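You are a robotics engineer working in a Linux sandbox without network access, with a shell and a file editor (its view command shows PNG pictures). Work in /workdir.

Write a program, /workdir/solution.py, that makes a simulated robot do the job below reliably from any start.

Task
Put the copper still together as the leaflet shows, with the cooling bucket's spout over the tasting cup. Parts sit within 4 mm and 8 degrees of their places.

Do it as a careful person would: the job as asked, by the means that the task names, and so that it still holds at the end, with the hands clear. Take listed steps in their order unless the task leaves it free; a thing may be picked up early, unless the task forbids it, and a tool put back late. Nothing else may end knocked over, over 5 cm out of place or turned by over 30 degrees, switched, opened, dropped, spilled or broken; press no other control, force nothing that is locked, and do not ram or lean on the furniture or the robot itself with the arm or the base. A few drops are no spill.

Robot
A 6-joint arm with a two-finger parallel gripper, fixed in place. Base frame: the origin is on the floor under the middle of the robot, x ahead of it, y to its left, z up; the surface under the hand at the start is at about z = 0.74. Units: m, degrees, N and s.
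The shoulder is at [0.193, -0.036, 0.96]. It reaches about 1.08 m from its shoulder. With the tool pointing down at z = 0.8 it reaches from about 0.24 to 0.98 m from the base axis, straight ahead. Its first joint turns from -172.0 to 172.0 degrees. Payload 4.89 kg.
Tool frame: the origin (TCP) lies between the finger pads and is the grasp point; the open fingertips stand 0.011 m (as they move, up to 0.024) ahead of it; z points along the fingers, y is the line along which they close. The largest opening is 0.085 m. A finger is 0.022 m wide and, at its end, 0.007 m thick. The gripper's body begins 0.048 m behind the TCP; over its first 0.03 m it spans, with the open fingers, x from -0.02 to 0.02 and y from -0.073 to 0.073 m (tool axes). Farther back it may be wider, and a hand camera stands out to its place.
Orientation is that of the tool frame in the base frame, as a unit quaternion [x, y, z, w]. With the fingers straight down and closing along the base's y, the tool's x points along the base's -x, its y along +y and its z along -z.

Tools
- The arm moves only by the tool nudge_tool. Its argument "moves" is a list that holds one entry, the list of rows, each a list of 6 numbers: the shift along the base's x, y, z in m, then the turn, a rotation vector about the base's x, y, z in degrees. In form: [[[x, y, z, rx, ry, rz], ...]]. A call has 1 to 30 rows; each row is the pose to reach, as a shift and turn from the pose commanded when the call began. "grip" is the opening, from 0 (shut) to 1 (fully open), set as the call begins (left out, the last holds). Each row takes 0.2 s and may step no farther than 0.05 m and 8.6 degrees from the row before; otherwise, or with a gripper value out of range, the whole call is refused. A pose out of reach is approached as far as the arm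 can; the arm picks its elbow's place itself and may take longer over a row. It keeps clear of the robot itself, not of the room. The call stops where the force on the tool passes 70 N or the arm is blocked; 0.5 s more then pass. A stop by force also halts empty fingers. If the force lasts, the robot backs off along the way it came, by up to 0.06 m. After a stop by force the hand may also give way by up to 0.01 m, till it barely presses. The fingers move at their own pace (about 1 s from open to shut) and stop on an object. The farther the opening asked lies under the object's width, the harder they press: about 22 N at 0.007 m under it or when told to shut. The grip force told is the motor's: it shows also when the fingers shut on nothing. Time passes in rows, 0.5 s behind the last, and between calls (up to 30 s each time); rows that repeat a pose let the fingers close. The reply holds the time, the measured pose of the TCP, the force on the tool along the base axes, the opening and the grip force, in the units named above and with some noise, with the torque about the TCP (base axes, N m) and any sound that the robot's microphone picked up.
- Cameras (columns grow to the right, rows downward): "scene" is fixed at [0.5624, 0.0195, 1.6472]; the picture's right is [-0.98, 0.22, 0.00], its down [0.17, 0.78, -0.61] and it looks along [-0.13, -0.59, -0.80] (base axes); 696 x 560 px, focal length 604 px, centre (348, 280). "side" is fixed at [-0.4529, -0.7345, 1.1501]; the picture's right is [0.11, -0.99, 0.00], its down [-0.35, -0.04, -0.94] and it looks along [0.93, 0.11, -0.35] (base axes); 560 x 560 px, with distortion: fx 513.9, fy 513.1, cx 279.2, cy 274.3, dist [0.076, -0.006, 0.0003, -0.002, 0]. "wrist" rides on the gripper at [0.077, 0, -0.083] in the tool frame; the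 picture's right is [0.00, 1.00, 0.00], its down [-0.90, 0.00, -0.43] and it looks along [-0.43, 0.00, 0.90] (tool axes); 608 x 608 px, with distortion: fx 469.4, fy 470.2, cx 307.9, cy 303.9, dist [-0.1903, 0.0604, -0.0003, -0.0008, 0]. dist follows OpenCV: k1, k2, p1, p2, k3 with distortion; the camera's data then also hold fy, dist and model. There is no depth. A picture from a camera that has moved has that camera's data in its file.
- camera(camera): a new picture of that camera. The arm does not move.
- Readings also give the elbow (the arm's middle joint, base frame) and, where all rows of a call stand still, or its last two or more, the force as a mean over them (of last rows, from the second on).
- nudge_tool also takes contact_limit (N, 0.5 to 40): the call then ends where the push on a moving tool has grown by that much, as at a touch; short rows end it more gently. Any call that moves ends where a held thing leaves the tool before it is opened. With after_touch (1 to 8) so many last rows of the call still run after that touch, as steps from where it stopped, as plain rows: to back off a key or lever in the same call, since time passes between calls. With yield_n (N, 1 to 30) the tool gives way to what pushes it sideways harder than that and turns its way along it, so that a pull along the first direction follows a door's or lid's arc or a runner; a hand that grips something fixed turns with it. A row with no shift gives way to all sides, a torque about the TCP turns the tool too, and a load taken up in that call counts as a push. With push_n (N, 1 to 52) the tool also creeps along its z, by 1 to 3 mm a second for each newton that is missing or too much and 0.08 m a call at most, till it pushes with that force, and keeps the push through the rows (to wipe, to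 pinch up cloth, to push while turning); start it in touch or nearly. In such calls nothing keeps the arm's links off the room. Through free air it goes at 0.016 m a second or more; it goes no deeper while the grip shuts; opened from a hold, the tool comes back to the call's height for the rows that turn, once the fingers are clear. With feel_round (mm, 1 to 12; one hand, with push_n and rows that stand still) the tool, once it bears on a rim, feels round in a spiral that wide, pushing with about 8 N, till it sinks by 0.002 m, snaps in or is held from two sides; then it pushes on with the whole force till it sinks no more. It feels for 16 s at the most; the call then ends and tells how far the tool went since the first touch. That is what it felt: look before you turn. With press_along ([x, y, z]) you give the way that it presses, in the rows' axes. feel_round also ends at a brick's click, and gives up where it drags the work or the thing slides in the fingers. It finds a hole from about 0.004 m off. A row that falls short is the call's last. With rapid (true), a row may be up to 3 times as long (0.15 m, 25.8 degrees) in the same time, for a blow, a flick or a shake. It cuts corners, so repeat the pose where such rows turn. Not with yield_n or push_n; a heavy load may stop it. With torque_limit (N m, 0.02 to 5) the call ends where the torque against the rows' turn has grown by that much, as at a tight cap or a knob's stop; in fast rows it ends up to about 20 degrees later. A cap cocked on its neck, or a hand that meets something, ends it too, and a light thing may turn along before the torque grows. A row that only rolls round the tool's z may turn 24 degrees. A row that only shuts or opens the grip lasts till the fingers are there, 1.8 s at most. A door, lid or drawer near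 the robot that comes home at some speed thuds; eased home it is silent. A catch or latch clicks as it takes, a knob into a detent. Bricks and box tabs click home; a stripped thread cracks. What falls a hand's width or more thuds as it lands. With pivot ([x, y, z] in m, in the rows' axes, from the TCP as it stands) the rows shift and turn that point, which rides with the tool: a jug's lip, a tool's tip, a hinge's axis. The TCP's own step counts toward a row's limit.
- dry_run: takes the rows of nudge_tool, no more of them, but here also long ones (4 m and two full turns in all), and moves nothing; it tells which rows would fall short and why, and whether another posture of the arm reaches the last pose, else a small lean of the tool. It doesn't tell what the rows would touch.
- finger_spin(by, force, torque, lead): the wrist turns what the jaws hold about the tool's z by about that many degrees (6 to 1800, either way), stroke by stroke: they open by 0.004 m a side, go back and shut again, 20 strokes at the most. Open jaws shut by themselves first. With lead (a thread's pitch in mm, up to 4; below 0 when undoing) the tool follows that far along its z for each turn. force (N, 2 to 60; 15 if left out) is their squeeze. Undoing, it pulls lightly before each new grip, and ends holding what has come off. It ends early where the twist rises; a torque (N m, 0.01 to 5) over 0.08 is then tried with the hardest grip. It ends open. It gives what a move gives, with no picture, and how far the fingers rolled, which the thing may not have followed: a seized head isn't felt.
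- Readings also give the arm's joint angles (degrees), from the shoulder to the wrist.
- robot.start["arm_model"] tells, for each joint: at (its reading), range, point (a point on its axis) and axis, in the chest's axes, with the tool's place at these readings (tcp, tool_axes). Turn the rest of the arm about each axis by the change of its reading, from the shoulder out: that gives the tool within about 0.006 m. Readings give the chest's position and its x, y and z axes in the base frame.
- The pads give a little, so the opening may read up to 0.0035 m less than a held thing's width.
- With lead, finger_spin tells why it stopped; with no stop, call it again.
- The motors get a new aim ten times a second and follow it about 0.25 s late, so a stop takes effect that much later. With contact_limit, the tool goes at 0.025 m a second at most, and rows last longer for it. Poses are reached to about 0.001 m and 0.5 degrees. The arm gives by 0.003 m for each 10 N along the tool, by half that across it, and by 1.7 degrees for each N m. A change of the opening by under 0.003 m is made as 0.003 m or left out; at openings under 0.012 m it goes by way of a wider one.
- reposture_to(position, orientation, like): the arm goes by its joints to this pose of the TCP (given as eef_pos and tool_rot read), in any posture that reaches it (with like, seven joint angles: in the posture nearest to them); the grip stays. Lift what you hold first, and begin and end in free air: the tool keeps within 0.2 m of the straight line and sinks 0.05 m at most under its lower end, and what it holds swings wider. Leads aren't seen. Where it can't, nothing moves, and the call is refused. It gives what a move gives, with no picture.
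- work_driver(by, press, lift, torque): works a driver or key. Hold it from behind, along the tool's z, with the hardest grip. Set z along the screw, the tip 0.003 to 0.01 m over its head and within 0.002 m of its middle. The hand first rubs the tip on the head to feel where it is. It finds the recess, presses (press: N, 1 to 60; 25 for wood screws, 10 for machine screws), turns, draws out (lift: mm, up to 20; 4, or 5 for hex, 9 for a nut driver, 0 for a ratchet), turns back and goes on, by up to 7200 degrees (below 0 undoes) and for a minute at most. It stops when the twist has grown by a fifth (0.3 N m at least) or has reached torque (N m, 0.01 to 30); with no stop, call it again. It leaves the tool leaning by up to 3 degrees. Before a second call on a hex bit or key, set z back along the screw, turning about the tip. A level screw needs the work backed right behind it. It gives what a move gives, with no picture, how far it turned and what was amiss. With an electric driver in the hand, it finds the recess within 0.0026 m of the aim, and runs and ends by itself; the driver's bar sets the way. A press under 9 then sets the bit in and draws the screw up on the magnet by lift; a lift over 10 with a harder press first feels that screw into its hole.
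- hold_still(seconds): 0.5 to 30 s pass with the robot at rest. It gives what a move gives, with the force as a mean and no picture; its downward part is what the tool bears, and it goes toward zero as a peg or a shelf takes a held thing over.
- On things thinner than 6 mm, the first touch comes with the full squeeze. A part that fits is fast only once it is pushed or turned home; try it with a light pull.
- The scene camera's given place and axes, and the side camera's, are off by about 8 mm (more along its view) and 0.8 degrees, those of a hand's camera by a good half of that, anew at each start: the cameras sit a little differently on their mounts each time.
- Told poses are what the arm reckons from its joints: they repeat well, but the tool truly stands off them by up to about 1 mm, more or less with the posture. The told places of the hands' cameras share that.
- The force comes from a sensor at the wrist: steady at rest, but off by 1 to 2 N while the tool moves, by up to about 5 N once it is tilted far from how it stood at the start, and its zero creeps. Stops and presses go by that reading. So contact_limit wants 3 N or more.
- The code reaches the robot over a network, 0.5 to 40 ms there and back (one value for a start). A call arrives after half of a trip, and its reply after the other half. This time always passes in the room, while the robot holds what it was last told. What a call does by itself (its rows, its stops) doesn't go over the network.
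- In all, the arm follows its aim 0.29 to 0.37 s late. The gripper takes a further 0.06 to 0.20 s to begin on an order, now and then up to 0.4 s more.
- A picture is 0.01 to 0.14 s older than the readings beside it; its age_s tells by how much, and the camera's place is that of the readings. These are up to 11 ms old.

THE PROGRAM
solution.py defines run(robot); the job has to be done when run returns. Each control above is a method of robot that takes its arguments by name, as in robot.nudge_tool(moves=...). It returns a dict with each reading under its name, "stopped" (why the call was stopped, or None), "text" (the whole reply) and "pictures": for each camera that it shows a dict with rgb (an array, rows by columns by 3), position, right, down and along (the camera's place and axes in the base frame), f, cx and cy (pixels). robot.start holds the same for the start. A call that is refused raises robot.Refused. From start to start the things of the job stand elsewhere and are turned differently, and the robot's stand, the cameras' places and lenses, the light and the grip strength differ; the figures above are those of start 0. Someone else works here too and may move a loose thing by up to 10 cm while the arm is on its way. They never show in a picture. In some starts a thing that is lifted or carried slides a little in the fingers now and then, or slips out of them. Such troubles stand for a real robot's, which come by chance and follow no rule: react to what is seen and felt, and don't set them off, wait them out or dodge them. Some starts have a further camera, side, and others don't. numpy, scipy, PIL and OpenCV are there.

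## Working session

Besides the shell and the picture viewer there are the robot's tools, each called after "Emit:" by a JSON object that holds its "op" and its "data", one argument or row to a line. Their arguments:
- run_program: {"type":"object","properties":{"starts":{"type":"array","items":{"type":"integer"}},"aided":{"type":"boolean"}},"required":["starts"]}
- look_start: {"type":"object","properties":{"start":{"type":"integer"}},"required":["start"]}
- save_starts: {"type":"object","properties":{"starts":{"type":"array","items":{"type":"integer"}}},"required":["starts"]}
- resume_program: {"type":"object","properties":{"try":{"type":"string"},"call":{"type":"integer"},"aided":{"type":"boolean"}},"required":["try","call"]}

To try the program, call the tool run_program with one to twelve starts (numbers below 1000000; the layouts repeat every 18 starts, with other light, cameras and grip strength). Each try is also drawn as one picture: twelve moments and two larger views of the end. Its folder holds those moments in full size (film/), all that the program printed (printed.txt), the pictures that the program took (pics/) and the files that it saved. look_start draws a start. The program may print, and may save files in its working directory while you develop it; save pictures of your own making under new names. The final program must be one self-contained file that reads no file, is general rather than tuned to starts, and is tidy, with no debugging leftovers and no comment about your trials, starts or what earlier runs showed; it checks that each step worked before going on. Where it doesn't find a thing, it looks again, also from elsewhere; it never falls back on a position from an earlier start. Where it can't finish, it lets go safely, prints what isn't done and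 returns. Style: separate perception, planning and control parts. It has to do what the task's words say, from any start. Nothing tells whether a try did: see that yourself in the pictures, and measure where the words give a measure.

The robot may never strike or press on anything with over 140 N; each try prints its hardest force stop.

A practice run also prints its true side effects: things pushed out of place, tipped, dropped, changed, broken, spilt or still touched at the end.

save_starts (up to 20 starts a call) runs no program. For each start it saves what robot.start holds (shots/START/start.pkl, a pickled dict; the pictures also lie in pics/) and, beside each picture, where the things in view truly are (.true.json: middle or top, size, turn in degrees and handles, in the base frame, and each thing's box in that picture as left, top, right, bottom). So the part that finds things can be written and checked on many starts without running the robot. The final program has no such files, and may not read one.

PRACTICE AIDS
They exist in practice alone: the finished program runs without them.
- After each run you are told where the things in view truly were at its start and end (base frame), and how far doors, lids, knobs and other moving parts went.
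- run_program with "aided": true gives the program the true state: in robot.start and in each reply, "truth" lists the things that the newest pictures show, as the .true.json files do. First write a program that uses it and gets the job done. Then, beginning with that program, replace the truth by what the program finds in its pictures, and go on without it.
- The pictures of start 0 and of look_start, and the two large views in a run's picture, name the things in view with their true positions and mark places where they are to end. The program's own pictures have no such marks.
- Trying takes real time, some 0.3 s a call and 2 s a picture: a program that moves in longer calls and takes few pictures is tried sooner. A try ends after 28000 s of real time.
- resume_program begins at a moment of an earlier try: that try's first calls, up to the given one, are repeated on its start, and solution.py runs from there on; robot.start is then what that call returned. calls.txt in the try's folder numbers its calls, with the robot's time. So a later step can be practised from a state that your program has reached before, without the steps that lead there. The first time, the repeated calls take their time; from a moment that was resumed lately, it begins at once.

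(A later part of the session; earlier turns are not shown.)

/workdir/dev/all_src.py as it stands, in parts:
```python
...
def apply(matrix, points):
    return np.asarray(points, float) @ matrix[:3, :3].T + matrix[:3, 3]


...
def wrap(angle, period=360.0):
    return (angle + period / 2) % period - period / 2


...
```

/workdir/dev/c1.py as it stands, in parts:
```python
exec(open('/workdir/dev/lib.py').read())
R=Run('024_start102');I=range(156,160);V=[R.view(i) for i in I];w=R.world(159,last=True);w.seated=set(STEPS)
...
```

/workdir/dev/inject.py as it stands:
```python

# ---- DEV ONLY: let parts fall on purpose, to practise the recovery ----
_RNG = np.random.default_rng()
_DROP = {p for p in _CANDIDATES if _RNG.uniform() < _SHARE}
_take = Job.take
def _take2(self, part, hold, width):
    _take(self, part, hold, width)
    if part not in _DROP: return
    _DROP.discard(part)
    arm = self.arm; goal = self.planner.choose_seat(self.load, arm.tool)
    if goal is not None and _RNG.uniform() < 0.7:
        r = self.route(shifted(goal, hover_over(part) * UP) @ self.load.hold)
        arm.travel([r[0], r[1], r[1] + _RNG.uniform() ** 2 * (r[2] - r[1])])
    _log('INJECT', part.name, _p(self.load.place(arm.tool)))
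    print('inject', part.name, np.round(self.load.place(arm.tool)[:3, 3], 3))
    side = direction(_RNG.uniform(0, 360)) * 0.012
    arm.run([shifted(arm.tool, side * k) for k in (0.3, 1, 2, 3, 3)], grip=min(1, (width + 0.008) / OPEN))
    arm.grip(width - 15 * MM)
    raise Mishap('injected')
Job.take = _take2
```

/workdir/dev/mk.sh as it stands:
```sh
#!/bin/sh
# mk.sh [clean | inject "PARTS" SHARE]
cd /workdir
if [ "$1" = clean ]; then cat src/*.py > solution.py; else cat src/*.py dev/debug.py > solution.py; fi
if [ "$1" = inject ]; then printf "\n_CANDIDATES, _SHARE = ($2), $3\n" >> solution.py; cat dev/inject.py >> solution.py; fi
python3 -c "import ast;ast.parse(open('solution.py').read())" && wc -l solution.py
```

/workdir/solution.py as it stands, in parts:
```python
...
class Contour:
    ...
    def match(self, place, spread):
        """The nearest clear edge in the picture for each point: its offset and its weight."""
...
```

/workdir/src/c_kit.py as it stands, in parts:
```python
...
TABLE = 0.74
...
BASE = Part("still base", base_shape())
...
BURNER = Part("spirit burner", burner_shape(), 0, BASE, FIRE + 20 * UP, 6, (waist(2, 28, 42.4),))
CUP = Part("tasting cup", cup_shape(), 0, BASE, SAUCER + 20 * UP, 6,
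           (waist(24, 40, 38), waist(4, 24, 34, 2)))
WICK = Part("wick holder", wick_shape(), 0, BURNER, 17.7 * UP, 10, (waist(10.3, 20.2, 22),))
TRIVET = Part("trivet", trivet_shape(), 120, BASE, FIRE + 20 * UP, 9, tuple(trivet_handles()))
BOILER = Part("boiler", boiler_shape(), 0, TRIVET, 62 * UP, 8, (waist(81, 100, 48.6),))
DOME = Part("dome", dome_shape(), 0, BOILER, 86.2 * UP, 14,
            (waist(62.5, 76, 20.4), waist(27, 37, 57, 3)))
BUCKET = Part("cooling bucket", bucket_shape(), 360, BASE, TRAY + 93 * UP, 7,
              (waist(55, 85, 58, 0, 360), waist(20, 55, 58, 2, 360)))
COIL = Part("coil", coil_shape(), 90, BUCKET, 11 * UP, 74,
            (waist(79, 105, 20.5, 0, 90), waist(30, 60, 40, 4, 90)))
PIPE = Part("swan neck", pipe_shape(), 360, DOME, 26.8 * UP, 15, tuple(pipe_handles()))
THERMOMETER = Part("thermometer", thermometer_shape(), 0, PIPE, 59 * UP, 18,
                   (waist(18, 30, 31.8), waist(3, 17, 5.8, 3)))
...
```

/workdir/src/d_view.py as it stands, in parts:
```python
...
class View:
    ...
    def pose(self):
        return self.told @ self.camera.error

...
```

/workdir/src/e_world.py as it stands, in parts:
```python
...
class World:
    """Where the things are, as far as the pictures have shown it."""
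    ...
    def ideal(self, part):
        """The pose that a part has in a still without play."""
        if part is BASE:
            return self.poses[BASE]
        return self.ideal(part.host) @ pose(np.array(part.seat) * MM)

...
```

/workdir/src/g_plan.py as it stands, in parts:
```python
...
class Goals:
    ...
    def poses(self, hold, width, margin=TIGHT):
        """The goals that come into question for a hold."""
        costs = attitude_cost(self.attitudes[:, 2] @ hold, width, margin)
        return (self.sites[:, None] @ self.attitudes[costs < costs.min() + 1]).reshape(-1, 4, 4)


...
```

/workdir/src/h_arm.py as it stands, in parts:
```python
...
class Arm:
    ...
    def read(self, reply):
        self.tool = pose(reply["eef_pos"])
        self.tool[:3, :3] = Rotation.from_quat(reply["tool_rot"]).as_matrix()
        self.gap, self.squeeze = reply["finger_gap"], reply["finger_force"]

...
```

```bash
cd /workdir
cat > dev/meas.py <<'E'
# meas.py < lines: start  base(x y yaw) then 10 x (x y z yaw), mm, in the order of the reply
import sys; exec(open('/workdir/dev/lib.py').read())
ORDER=[BURNER,WICK,CUP,TRIVET,BOILER,DOME,BUCKET,COIL,PIPE,THERMOMETER]
def mid(p): c=p.shape.cloud; return (c.min(0)+c.max(0))/2
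for l in sys.stdin:
    if not l.strip(): continue
    v=[float(x) for x in l.replace('|',' ').split()];s=int(v[0]);w=World();b=pose((v[1]/1e3,v[2]/1e3,TABLE),v[3])
    w.poses[BASE]=b@pose(-mid(BASE)*(1,1,0));o=[]
    for p,(x,y,z,yaw) in zip(ORDER,np.reshape(v[4:],(10,4))):
        I=w.ideal(p);origin=np.array([x,y,z])/1e3-apply(pose(yaw=yaw),mid(p))
        o.append((np.linalg.norm(origin-I[:3,3])*1e3,abs(wrap(yaw-v[3],p.period)) if p.period else 0,p.name))
    d=max(o);a=max(o,key=lambda t:t[1])
    print(s,f'worst {d[0]:.1f} mm ({d[2]}), {a[1]:.0f} deg ({a[2]})','OK' if d[0]<4 and a[1]<8 else 'OFF')
E
python3 dev/meas.py <<'E'
200 708 -306 -129|759 -263 774 36|758 -263 792 129|622 -340 780 161|754 -264 795 111|759 -264 872 169|759 -264 946 -125|655 -366 875 -129|667 -376 896 -39|713 -319 975 -129|758 -263 1009 56
201 609 -377 -64|591 -314 774 71|591 -313 792 151|603 -469 780 147|587 -312 795 56|591 -314 872 111|591 -313 946 -88|640 -450 875 -63|655 -444 896 26|622 -378 975 -64|591 -314 1009 -30
202 607 -113 8|541 -110 774 -37|541 -110 792 -66|694 -148 780 111|545 -111 795 -112|541 -110 872 -128|541 -111 946 42|688 -105 875 11|685 -90 896 8|613 -100 975 8|541 -111 1009 94
203 607 -3 -168|673 -1 774 -104|672 -2 792 -16|519 26 780 31|674 -4 795 -168|673 -1 872 -111|672 -1 946 -96|527 -15 875 -168|531 -32 896 -168|602 -16 975 -168|672 -1 1009 -4
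204 600 -386 -37|555 -338 774 37|556 -337 792 138|635 -472 780 -16|557 -340 795 -157|556 -337 872 143|556 -337 946 23|662 -437 875 -37|671 -425 896 -127|613 -381 975 -37|556 -338 1009 174
205 463 -281 -167|529 -279 774 134|529 -278 792 -155|375 -255 780 148|530 -283 795 -167|530 -279 872 -11|530 -278 946 62|385 -294 875 -167|390 -310 896 -76|460 -294 975 -167|530 -278 1009 -148
206 786 -30 -5|722 -12 774 -59|722 -13 792 -29|862 -84 780 -167|724 -14 795 -125|721 -12 872 124|722 -12 946 15|866 -41 875 -1|867 -26 896 -8|793 -18 975 -6|722 -12 1009 57
207 602 245 -155|666 262 774 79|666 262 792 91|511 252 780 38|667 264 795 -35|666 262 872 70|666 261 946 93|528 213 875 -155|535 198 896 116|602 230 975 -155|666 261 1009 18
208 563 -245 -50|529 -188 774 71|529 -188 792 121|580 -337 780 -155|525 -187 795 71|530 -188 872 -135|529 -189 946 154|611 -309 875 -49|624 -299 896 39|577 -244 975 -49|530 -189 1009 -150
209 560 -128 -1|496 -116 774 -8|496 -116 792 -57|641 -176 780 -4|495 -112 795 -1|496 -115 872 -102|496 -116 946 -80|640 -133 875 0|641 -117 896 -180|567 -117 975 0|495 -116 1009 108
210 546 -297 -38|501 -248 774 -50|501 -248 792 -46|580 -384 780 -98|502 -252 795 -158|502 -249 872 -49|501 -248 946 88|606 -350 875 -38|616 -337 896 -128|559 -292 975 -37|502 -249 1009 -39
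211 512 -289 139|553 -341 774 95|552 -341 792 64|483 -200 780 -56|550 -337 795 19|553 -340 872 -77|552 -340 946 80|455 -231 875 139|444 -245 896 -41|498 -292 975 139|552 -340 1009 135
212 530 -357 147|578 -402 774 124|578 -402 792 68|488 -275 780 -163|576 -405 795 147|578 -403 872 146|579 -403 946 95|465 -309 875 147|457 -323 896 56|518 -363 975 147|578 -403 1009 47
E
cat dev/lg.sh; sh dev/lg.sh 028_start211 | grep -v "follow\|pick_out" | sed -n 14,100p | cut -c1-210
```

```text
200 worst 1.5 mm (dome), 0 deg (spirit burner) OK
201 worst 1.2 mm (cooling bucket), 1 deg (cooling bucket) OK
202 worst 1.7 mm (swan neck), 3 deg (cooling bucket) OK
203 worst 1.5 mm (swan neck), 0 deg (spirit burner) OK
204 worst 1.5 mm (tasting cup), 0 deg (spirit burner) OK
205 worst 2.4 mm (coil), 1 deg (coil) OK
206 worst 2.1 mm (swan neck), 4 deg (cooling bucket) OK
207 worst 2.7 mm (coil), 1 deg (coil) OK
208 worst 2.7 mm (swan neck), 1 deg (trivet) OK
209 worst 2.0 mm (swan neck), 1 deg (cooling bucket) OK
210 worst 1.6 mm (trivet), 1 deg (swan neck) OK
211 worst 2.7 mm (cooling bucket), 0 deg (spirit burner) OK
212 worst 1.2 mm (cooling bucket), 1 deg (coil) OK
#!/bin/sh
# lg.sh RUN [pattern]: the log without plain moves
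d=$(ls -d /workdir/runs/$1* | tail -1)
grep -v "nudge.*{} ->.*[0-9] $" $d/log.txt | grep -v "{'grip'" | sed -e 's/stopped in row \([0-9]*\): the force on the tool changed.*/TOUCH row \1/' -e 's/\(0\.[0-9][0-9]\)[0-9]\{6,\}/\1/g' | cut -c1-${W:-220}
[24 t41 c2]    cam 11
[27 t50 c2]    cam 12
[29 t54 c2]    cam 13
[31 t57 c2]    cam 14
[36 t78 c2]    cam 15
[39 t121 c50]    cam 16
[41 t126 c51]    cam 17
[43 t131 c51]    cam 18
[45 t136 c51]    cam 19
[48 t145 c51]    cam 20
[48 t145 c55] take_stock  => (76.9,0.2,-83.5 y90.0 t25.5)(78.3,0.4,-85.0 y90.0 t25.5)
  still ba (510.3,-287.7,740.0 y138.5 t0.0)
  leaflet (627.5,-609.6,740.0 y-136.3 t0.0)
  pipe sta (530.2,-538.7,740.0 y-130.8 t0.0)
  boiler (961.3,-378.3,740.0 y-9.7 t0.0)
  cooling  (310.5,-322.7,740.0 y-155.7 t0.0)
  swan nec (530.7,-538.8,752.0 y-130.8 t0.0)
  trivet (740.2,-249.5,740.0 y80.9 t0.0)
  coil (609.0,-505.8,740.0 y62.6 t0.0)
  dome (630.1,-169.5,740.0 y11.7 t0.0)
  spirit b (717.7,-98.3,740.0 y14.3 t0.0)
  tasting  (405.3,-419.2,740.0 y-13.9 t0.0)
  thermome (473.4,-713.0,740.0 y8.6 t0.0)
  wick hol (468.6,-441.2,740.0 y-12.6 t0.0)
[48 t145 c55] fetch spirit burner
[48 t145 c57] choose_hold spirit burner => spirit burner w42 tool (717.7,-98.3,774.8 y164.3 t180.0) part (717.7,-98.3,740.0 y14.3 t0.0)
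[48 t145 c57] take spirit burner  
[48 t145 c57] reach_for spirit burner  
[51 t162 c57]    cam 21
[54 t166 c57]    cam 22
[55 t169 c57] relocate spirit burner
[55 t169 c57] find spirit burner 
[59 t179 c57]    cam 23
[62 t188 c57]    cam 24
[65 t198 c57]    cam 25
[69 t219 c62]    cam 26
[72 t228 c62]    cam 27
[75 t237 c62]    cam 28
[75 t237 c64] examine spirit burner  => True 0.92 spirit b (622.2,-69.8,739.1 y8.6 t0.3)
[75 t237 c64] find spirit burner  => spirit b (622.2,-69.8,739.1 y8.6 t0.3)
[75 t237 c64] reach_for raised Mishap("the spirit burner wasn't there") 
[75 t237 c64] take raised Mishap("the spirit burner wasn't there") 
[75 t237 c64] fetch raised Mishap("the spirit burner wasn't there") 
[75 t237 c64] fetch spirit burner
[75 t237 c67] choose_hold spirit burner => spirit burner w42 tool (622.0,-69.7,773.9 y158.6 t179.7) part (622.2,-69.8,739.1 y8.6 t0.3)
[75 t237 c67] take spirit burner  
[75 t237 c67] reach_for spirit burner  
[78 t252 c67]    cam 29
[81 t256 c67]    cam 30
[83 t262 c67]     nudge 15 [0.4, -0.3, -39.7, -0.4, 0.1, 0.0] {'contact_limit': 4} -> [0.6213, -0.0701, 0.7742] F [0.5, 0.0, 0.0] M [0.0, 0.06, 0.01] g 0.0544 0.0 
[85 t267 c67]     nudge 12 [0.0, 0.0, 40.0, 0.0, 0.0, 0.0] {'contact_limit': 15} -> [0.6216, -0.07, 0.8132] F [0.3, 0.4, -1.2] M [-0.06, 0.03, -0.01] g 0.0428 32.6 
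[86 t267 c67]    cam 31
[86 t267 c68] look  => hold (-0.0,0.7,35.3 y150.0 t179.1) part (621.8,-70.5,778.3 y8.6 t0.5)
[86 t267 c68] seat 
[87 t268 c68]     nudge 7 [0.0, -0.0, 100.0, -0.0, -0.0, -0.0] {} -> [0.6216, -0.0702, 0.9138] F [0.2, 0.1, -0.9] M [-0.02, 0.03, -0.02] g 0.0271 0.1 stopped in row 7: the held thing left the tool; the commande
[87 t268 c68] seat raised Mishap('stopped in row 7: the held thing left the tool; the commanded pose is now the measured one') 
[87 t268 c68] recover 
[89 t272 c68] find spirit burner 
[93 t283 c68]    cam 32
[96 t292 c68]    cam 33
[99 t301 c68]    cam 34
[103 t322 c72]    cam 35
[106 t331 c73]    cam 36
[109 t340 c73]    cam 37
[109 t340 c75] examine spirit burner  => True 0.91 spirit b (597.2,-9.0,739.0 y-5.4 t0.3)
[109 t340 c75] find spirit burner  => spirit b (597.2,-9.0,739.0 y-5.4 t0.3)
[109 t340 c75] fetch spirit burner
[109 t340 c76] choose_hold spirit burner => spirit burner w42 tool (597.1,-8.9,773.8 y159.6 t179.7) part (597.2,-9.0,739.0 y-5.4 t0.3)
[109 t340 c76] take spirit burner  
[109 t340 c76] reach_for spirit burner  
[112 t354 c76]    cam 38
[115 t358 c77]    cam 39
[117 t363 c77]     nudge 15 [-0.1, -0.0, -40.2, 0.0, -0.1, 0.1] {'contact_limit': 4} -> [0.5959, -0.0095, 0.7741] F [0.5, 0.2, -0.3] M [-0.03, 0.06, 0.0] g 0.0544 0.0 
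[119 t368 c77]     nudge 12 [0.0, 0.0, 40.0, 0.0, 0.0, 0.0] {'contact_limit': 15} -> [0.5964, -0.0091, 0.814] F [0.4, 0.0, -1.9] M [-0.02, 0.05, -0.02] g 0.0424 32.7 
[120 t368 c77]    cam 40
[120 t368 c77] look  => hold (-0.4,0.8,35.2 y164.9 t179.2) part (596.4,-10.2,778.7 y-5.4 t0.5)
[120 t368 c77] seat 
[121 t370 c77]     nudge 7 [0.0, 0.0, 100.0, 0.0, 0.0, 0.0] {} -> [0.5966, -0.0099, 0.9] F [0.6, 0.6, -0.9] M [-0.09, 0.08, -0.02] g 0.0271 0.1 stopped in row 5: the held thing left the tool; the commanded pose
[121 t370 c77] seat raised Mishap('stopped in row 5: the held thing left the tool; the commanded pose is now the measured one') 
[121 t370 c77] recover 
[123 t374 c77] find spirit burner 
[127 t384 c77]    cam 41
[130 t393 c77]    cam 42
[133 t402 c77]    cam 43
[137 t423 c81]    cam 44
[140 t432 c81]    cam 45
[143 t441 c81]    cam 46
```

```bash
cd /workdir && for s in 206 202; do echo == $s; grep -E "take_stock  =>|still ba \(|cooling bucket" runs/028_start$s/log.txt | grep -v pick_out | awk '/fetch cooling/{f=1} f' | cut -c1-200 | head -24; awk '/fetch cooling/{f=1} /fetch coil/{f=0} f' runs/028_start$s/log.txt | grep -E "look  =>|TOUCH|changed" | cut -c1-200; done; echo == slips; for s in 202 203 205 207 208 211; do echo "$s: $(grep -h 'find .*=>' runs/028_start$s/log.txt | sed 's/.*=> //' | tr '\n' ';')"; done; grep -c . runs/028_start211/log.txt
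```

```text
== 206
[241 t569 c92] fetch cooling bucket
[241 t569 c95] choose_hold cooling bucket => cooling bucket w58 tool (883.9,-524.3,814.6 y122.5 t160.0) part (884.8,-525.7,740.0 y-27.5 t0.0)
[241 t569 c95] take cooling bucket  
[241 t569 c95] reach_for cooling bucket  
[244 t581 c95] follow cooling bucket  => True 0.7954264657372248 cooling  (886.3,-526.2,740.0 y-28.7 t0.0)
[247 t585 c95] follow cooling bucket  => True 0.7870734454989543 cooling  (886.1,-525.8,740.0 y-28.6 t0.0)
[257 t605 c96] follow still base  => True 0.8412504111455624 still ba (784.9,-30.4,740.0 y-5.4 t0.0)
[259 t608 c97] follow still base  => True 0.8087074404059589 still ba (784.9,-30.5,740.0 y-5.3 t0.0)
[265 t619 c97] confirm cooling bucket
[270 t630 c98] follow still base  => True 0.8704497233879651 still ba (785.1,-30.9,740.0 y-5.0 t0.0)
[270 t630 c98] confirm cooling bucket => True cooling  (865.8,-25.8,833.0 y-1.2 t0.0) seat (865.8,-25.8,833.0 y-5.0 t0.0)
[286 t662 c100] follow still base  => True 0.8973650203594494 still ba (785.4,-30.7,740.0 y-5.1 t0.0)
[286 t662 c101] follow cooling bucket  => True 0.6038871857376256 cooling  (865.8,-25.7,833.0 y-1.2 t0.0)
[288 t665 c101] follow still base  => True 0.8958836932457376 still ba (785.8,-31.1,740.0 y-5.1 t0.0)
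[288 t665 c101] follow cooling bucket  => True 0.5416131477309888 cooling  (866.0,-25.8,833.0 y-1.4 t0.0)
[300 t699 c102] follow still base  => True 0.8966798842610164 still ba (785.0,-29.8,740.0 y-5.2 t0.0)
[318 t745 c108] follow still base  => True 0.8927671657625049 still ba (785.2,-30.0,740.0 y-5.4 t0.0)
[320 t748 c108] follow still base  => True 0.8989970262514015 still ba (784.8,-30.1,740.0 y-5.4 t0.0)
[331 t770 c110] follow still base  => True 0.8768544794945285 still ba (784.8,-31.2,740.0 y-5.0 t0.0)
[347 t804 c112] follow still base  => True 0.8763117749229837 still ba (785.1,-30.9,740.0 y-5.1 t0.0)
[349 t807 c112] follow still base  => True 0.928759984797957 still ba (785.3,-30.4,740.0 y-5.2 t0.0)
[360 t830 c113] follow still base  => True 0.832380068287538 still ba (785.7,-30.2,740.0 y-5.4 t0.0)
[369 t855 c115] follow still base  => True 0.8232869718610631 still ba (784.7,-30.9,740.0 y-5.3 t0.0)
[252 t595 c96] look  => hold (-0.9,1.1,75.2 y150.2 t159.6) part (885.8,-526.6,780.2 y-28.6 t0.1)
[255 t604 c96] look  => hold (-0.7,1.0,78.5 y150.0 t159.7) part (865.5,-25.3,866.9 y-5.2 t0.2)
[257 t605 c96] look  => hold (-0.7,1.0,78.5 y150.0 t159.7) part (866.1,-26.0,869.7 y-5.3 t0.2)
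[259 t608 c97] look  => hold (-0.7,1.0,78.5 y150.0 t159.7) part (865.6,-26.5,848.4 y-5.6 t0.2)
[262 t614 c97]     nudge 14 [-0.2, 0.2, -7.6, 0.1, 0.1, -0.1] {'contact_limit': 3} -> [0.8655, -0.025, 0.9113] F [-1.1, -0.6, 1.0] M [0.04, -0.19, 0.06] g 0.0567 20.9 stopped in row 9: the force on th
[263 t614 c97] look  => hold (-0.7,1.0,78.5 y150.0 t159.7) part (866.4,-25.9,832.8 y-5.1 t0.2)
== 202
[228 t551 c81] fetch cooling bucket
[228 t551 c83] choose_hold cooling bucket => cooling bucket w58 tool (680.1,-422.1,809.9 y-105.2 t180.0) part (680.1,-422.1,740.0 y164.8 t0.0)
[228 t551 c83] take cooling bucket  
[228 t551 c83] reach_for cooling bucket  
[232 t569 c83] follow cooling bucket  => True 0.894173885873531 cooling  (680.0,-422.2,740.0 y164.8 t0.0)
[235 t574 c83] follow cooling bucket  => True 0.8825341335711891 cooling  (679.9,-422.2,740.0 y164.8 t0.0)
[246 t598 c85] follow still base  => True 0.898804439854384 still ba (606.8,-113.8,740.0 y8.4 t0.0)
[248 t601 c85] follow still base  => True 0.8959923325898022 still ba (606.8,-114.0,740.0 y8.3 t0.0)
[254 t612 c85] confirm cooling bucket
[259 t624 c86] follow still base  => True 0.9223646111114356 still ba (606.8,-114.0,740.0 y8.3 t0.0)
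[259 t624 c86] confirm cooling bucket => True cooling  (684.2,-89.9,833.0 y11.3 t0.0) seat (684.2,-90.5,833.0 y8.3 t0.0)
[302 t751 c101] follow still base  => True 0.964746645598302 still ba (607.4,-114.0,740.0 y8.2 t0.0)
[302 t751 c102] follow cooling bucket  => True 0.614653657680872 cooling  (684.6,-90.0,833.0 y11.3 t0.0)
[304 t754 c102] follow still base  => True 0.9524569464927181 still ba (608.0,-114.0,740.0 y8.2 t0.0)
[304 t754 c102] follow cooling bucket  => True 0.5792198073627757 cooling  (684.7,-90.0,833.0 y11.4 t0.0)
[316 t787 c103] follow still base  => True 0.9380743182406828 still ba (606.5,-114.1,740.0 y8.5 t0.0)
[332 t830 c109] follow still base  => True 0.9019661841421639 still ba (606.9,-113.9,740.0 y8.5 t0.0)
[334 t833 c109] follow still base  => True 0.9018184282860892 still ba (606.6,-113.8,740.0 y8.5 t0.0)
[345 t857 c110] follow still base  => True 0.9422385125783129 still ba (606.3,-114.3,740.0 y8.4 t0.0)
[361 t890 c113] follow still base  => True 0.9419234507908831 still ba (606.8,-114.0,740.0 y8.5 t0.0)
[363 t893 c113] follow still base  => True 0.934074721591089 still ba (606.9,-113.9,740.0 y8.5 t0.0)
[374 t918 c114] follow still base  => True 0.930132783258269 still ba (606.8,-114.1,740.0 y8.6 t0.0)
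[385 t954 c116] follow still base  => True 0.8940695554571261 still ba (606.4,-113.7,740.0 y8.2 t0.0)
[240 t584 c84] look  => hold (0.2,0.7,72.1 y90.1 t179.6) part (680.1,-421.8,777.4 y164.8 t0.6)
[244 t596 c84] look  => hold (0.2,0.7,72.1 y90.1 t179.6) part (683.7,-90.7,877.2 y8.7 t0.2)
[246 t598 c84] look  => hold (0.2,0.7,72.1 y90.1 t179.6) part (684.1,-90.8,870.1 y8.2 t0.2)
[248 t601 c85] look  => hold (0.2,0.7,72.1 y90.1 t179.6) part (684.1,-90.4,848.6 y8.7 t0.3)
[251 t607 c85]     nudge 14 [-0.2, -0.0, -7.3, 0.1, 0.0, 0.2] {'contact_limit': 3} -> [0.6845, -0.0897, 0.9052] F [-0.2, 0.1, -0.4] M [-0.06, -0.06, 0.01] g 0.0581 42.8 stopped in row 9: the force on 
[252 t607 c85] look  => hold (0.2,0.7,72.1 y90.1 t179.6) part (684.3,-90.3,833.0 y8.2 t0.3)
== slips
202: coil (444.9,-379.2,740.0 y-11.6 t0.0);
203: leaflet (869.1,-261.6,740.0 y-91.2 t0.0);thermome (684.0,-477.4,740.0 y3.1 t0.0);dome (648.5,495.7,764.1 y-10.2 t81.7);
205: spirit b (889.7,-243.4,740.0 y-0.1 t0.0);wick hol (279.2,-796.2,763.2 y-102.4 t136.3);
207: spirit b (727.3,564.8,761.2 y-37.4 t90.0);dome (713.1,463.1,740.0 y-6.4 t0.0);dome (660.1,461.0,740.0 y-13.9 t0.0);dome (813.8,576.3,763.5 y-130.0 t81.3);cooling  (539.4,-52.9,769.0 y36.2 t90.0);
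208: spirit b (428.3,-409.7,761.2 y110.9 t90.0);coil (238.3,-463.0,761.8 y103.7 t84.2);
211: spirit b (622.2,-69.8,739.1 y8.6 t0.3);spirit b (597.2,-9.0,739.0 y-5.4 t0.3);spirit b (614.2,25.0,739.1 y21.4 t0.3);spirit b (673.8,-113.0,761.2 y88.4 t90.0);spirit b (732.2,-141.6,739.2 y5.6 t0.3);dome (652.8,-167.1,763.4 y-108.4 t81.8);
927
```

View /workdir/runs/028_start207/film.png

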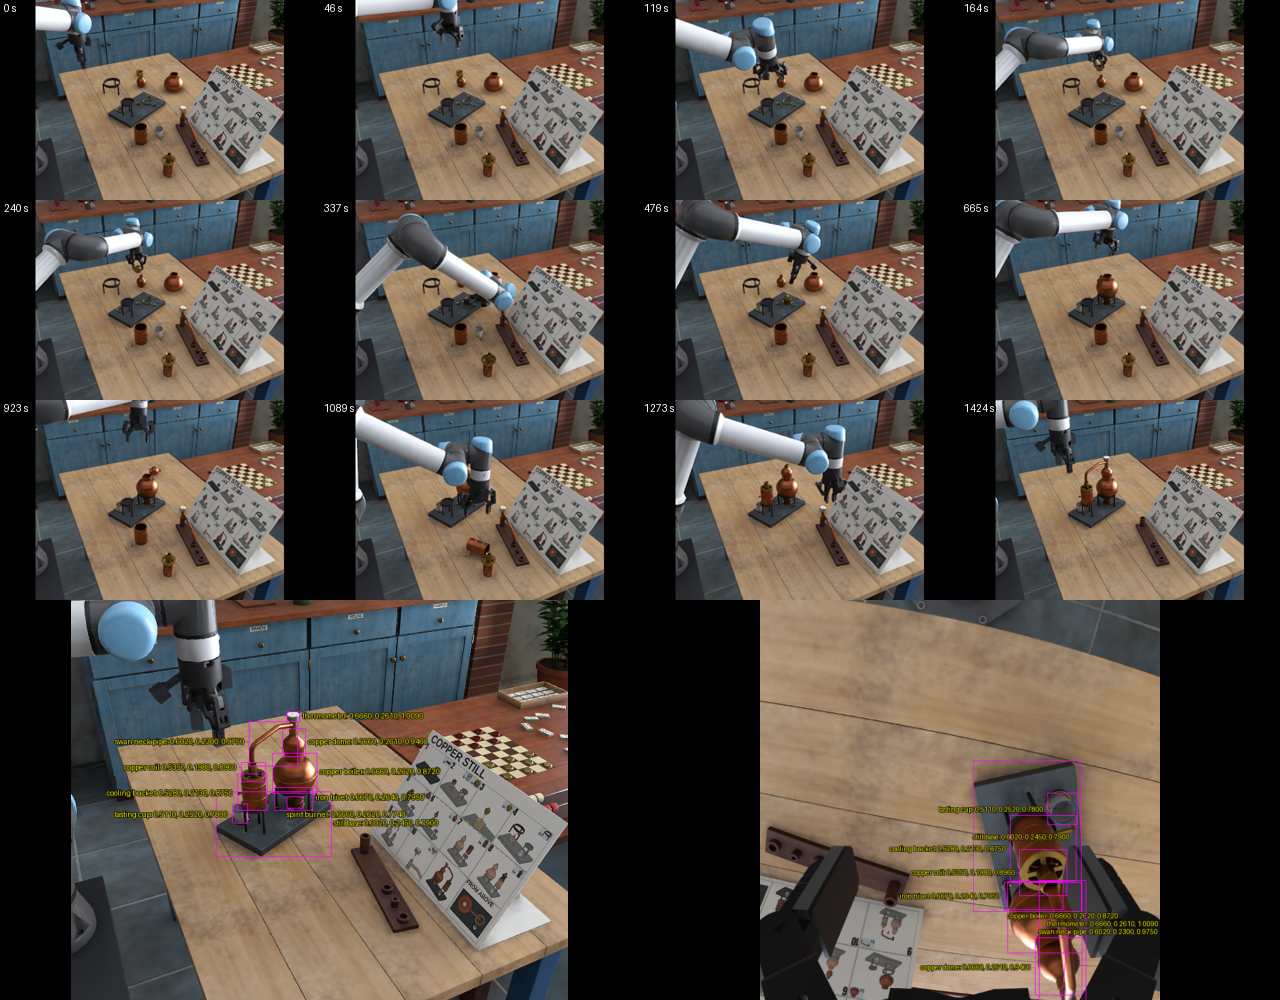

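```bash
cd /workdir && sh dev/mk.sh clean && md5sum solution.py
echo "-- leftovers:"; grep -nEi "truth|pickle|open\(|debug|todo|trial|layout|aided|DEV ONLY|time\.|import os|__file__" solution.py
echo "-- prints:"; grep -n "print(" solution.py
echo "-- comments:"; grep -n "#" solution.py | grep -v "# ====="
echo "-- long lines / trailing blanks:"; awk 'length>100' solution.py | wc -l; grep -c " $" solution.py
python3 - <<'E'
import re
L=open('/workdir/solution.py').read().split('\n')
for i,l in enumerate(L):
    if re.match(r'(def|class|@)\b|@',l) and not L[i-1].startswith('@') and not (L[i-1]=='' and (L[i-2]=='' or L[i-2].startswith('# ==='))): print('spacing',i+1,l)
E
```

```text
2325 solution.py
1b38ad3c91902d767ec48808e0de25f5  solution.py
-- leftovers:
-- prints:
2296:                print(f"Step {STEPS.index(part) + 1}: {mishap}.")
2323:            print(f"Stopped: {reason}.")
2325:    print(f"Not in place: {', '.join(left)}." if left else "The still is assembled.")
-- comments:
21:# Geometry
301:# The kit, the things around it and the hand
527:# Perception
530:# How the materials look beside the table's wood: logarithms of red over green, blue over green and
531:# green. Each row is one mode with its share, mean, spreads and correlations.
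1298:# Planning
1844:# Control
1939:    # ---- Getting about ----
1963:    # ---- Looking ----
2112:    # ---- Taking a part ----
2168:    # ---- Leaving a part ----
2245:    # ---- The whole job ----
2322:        except Exception as reason:  # Whatever ends a stage, the later ones leave things safe.
-- long lines / trailing blanks:
0
0
spacing 1055 def steadiness(shape, down, angle):
```

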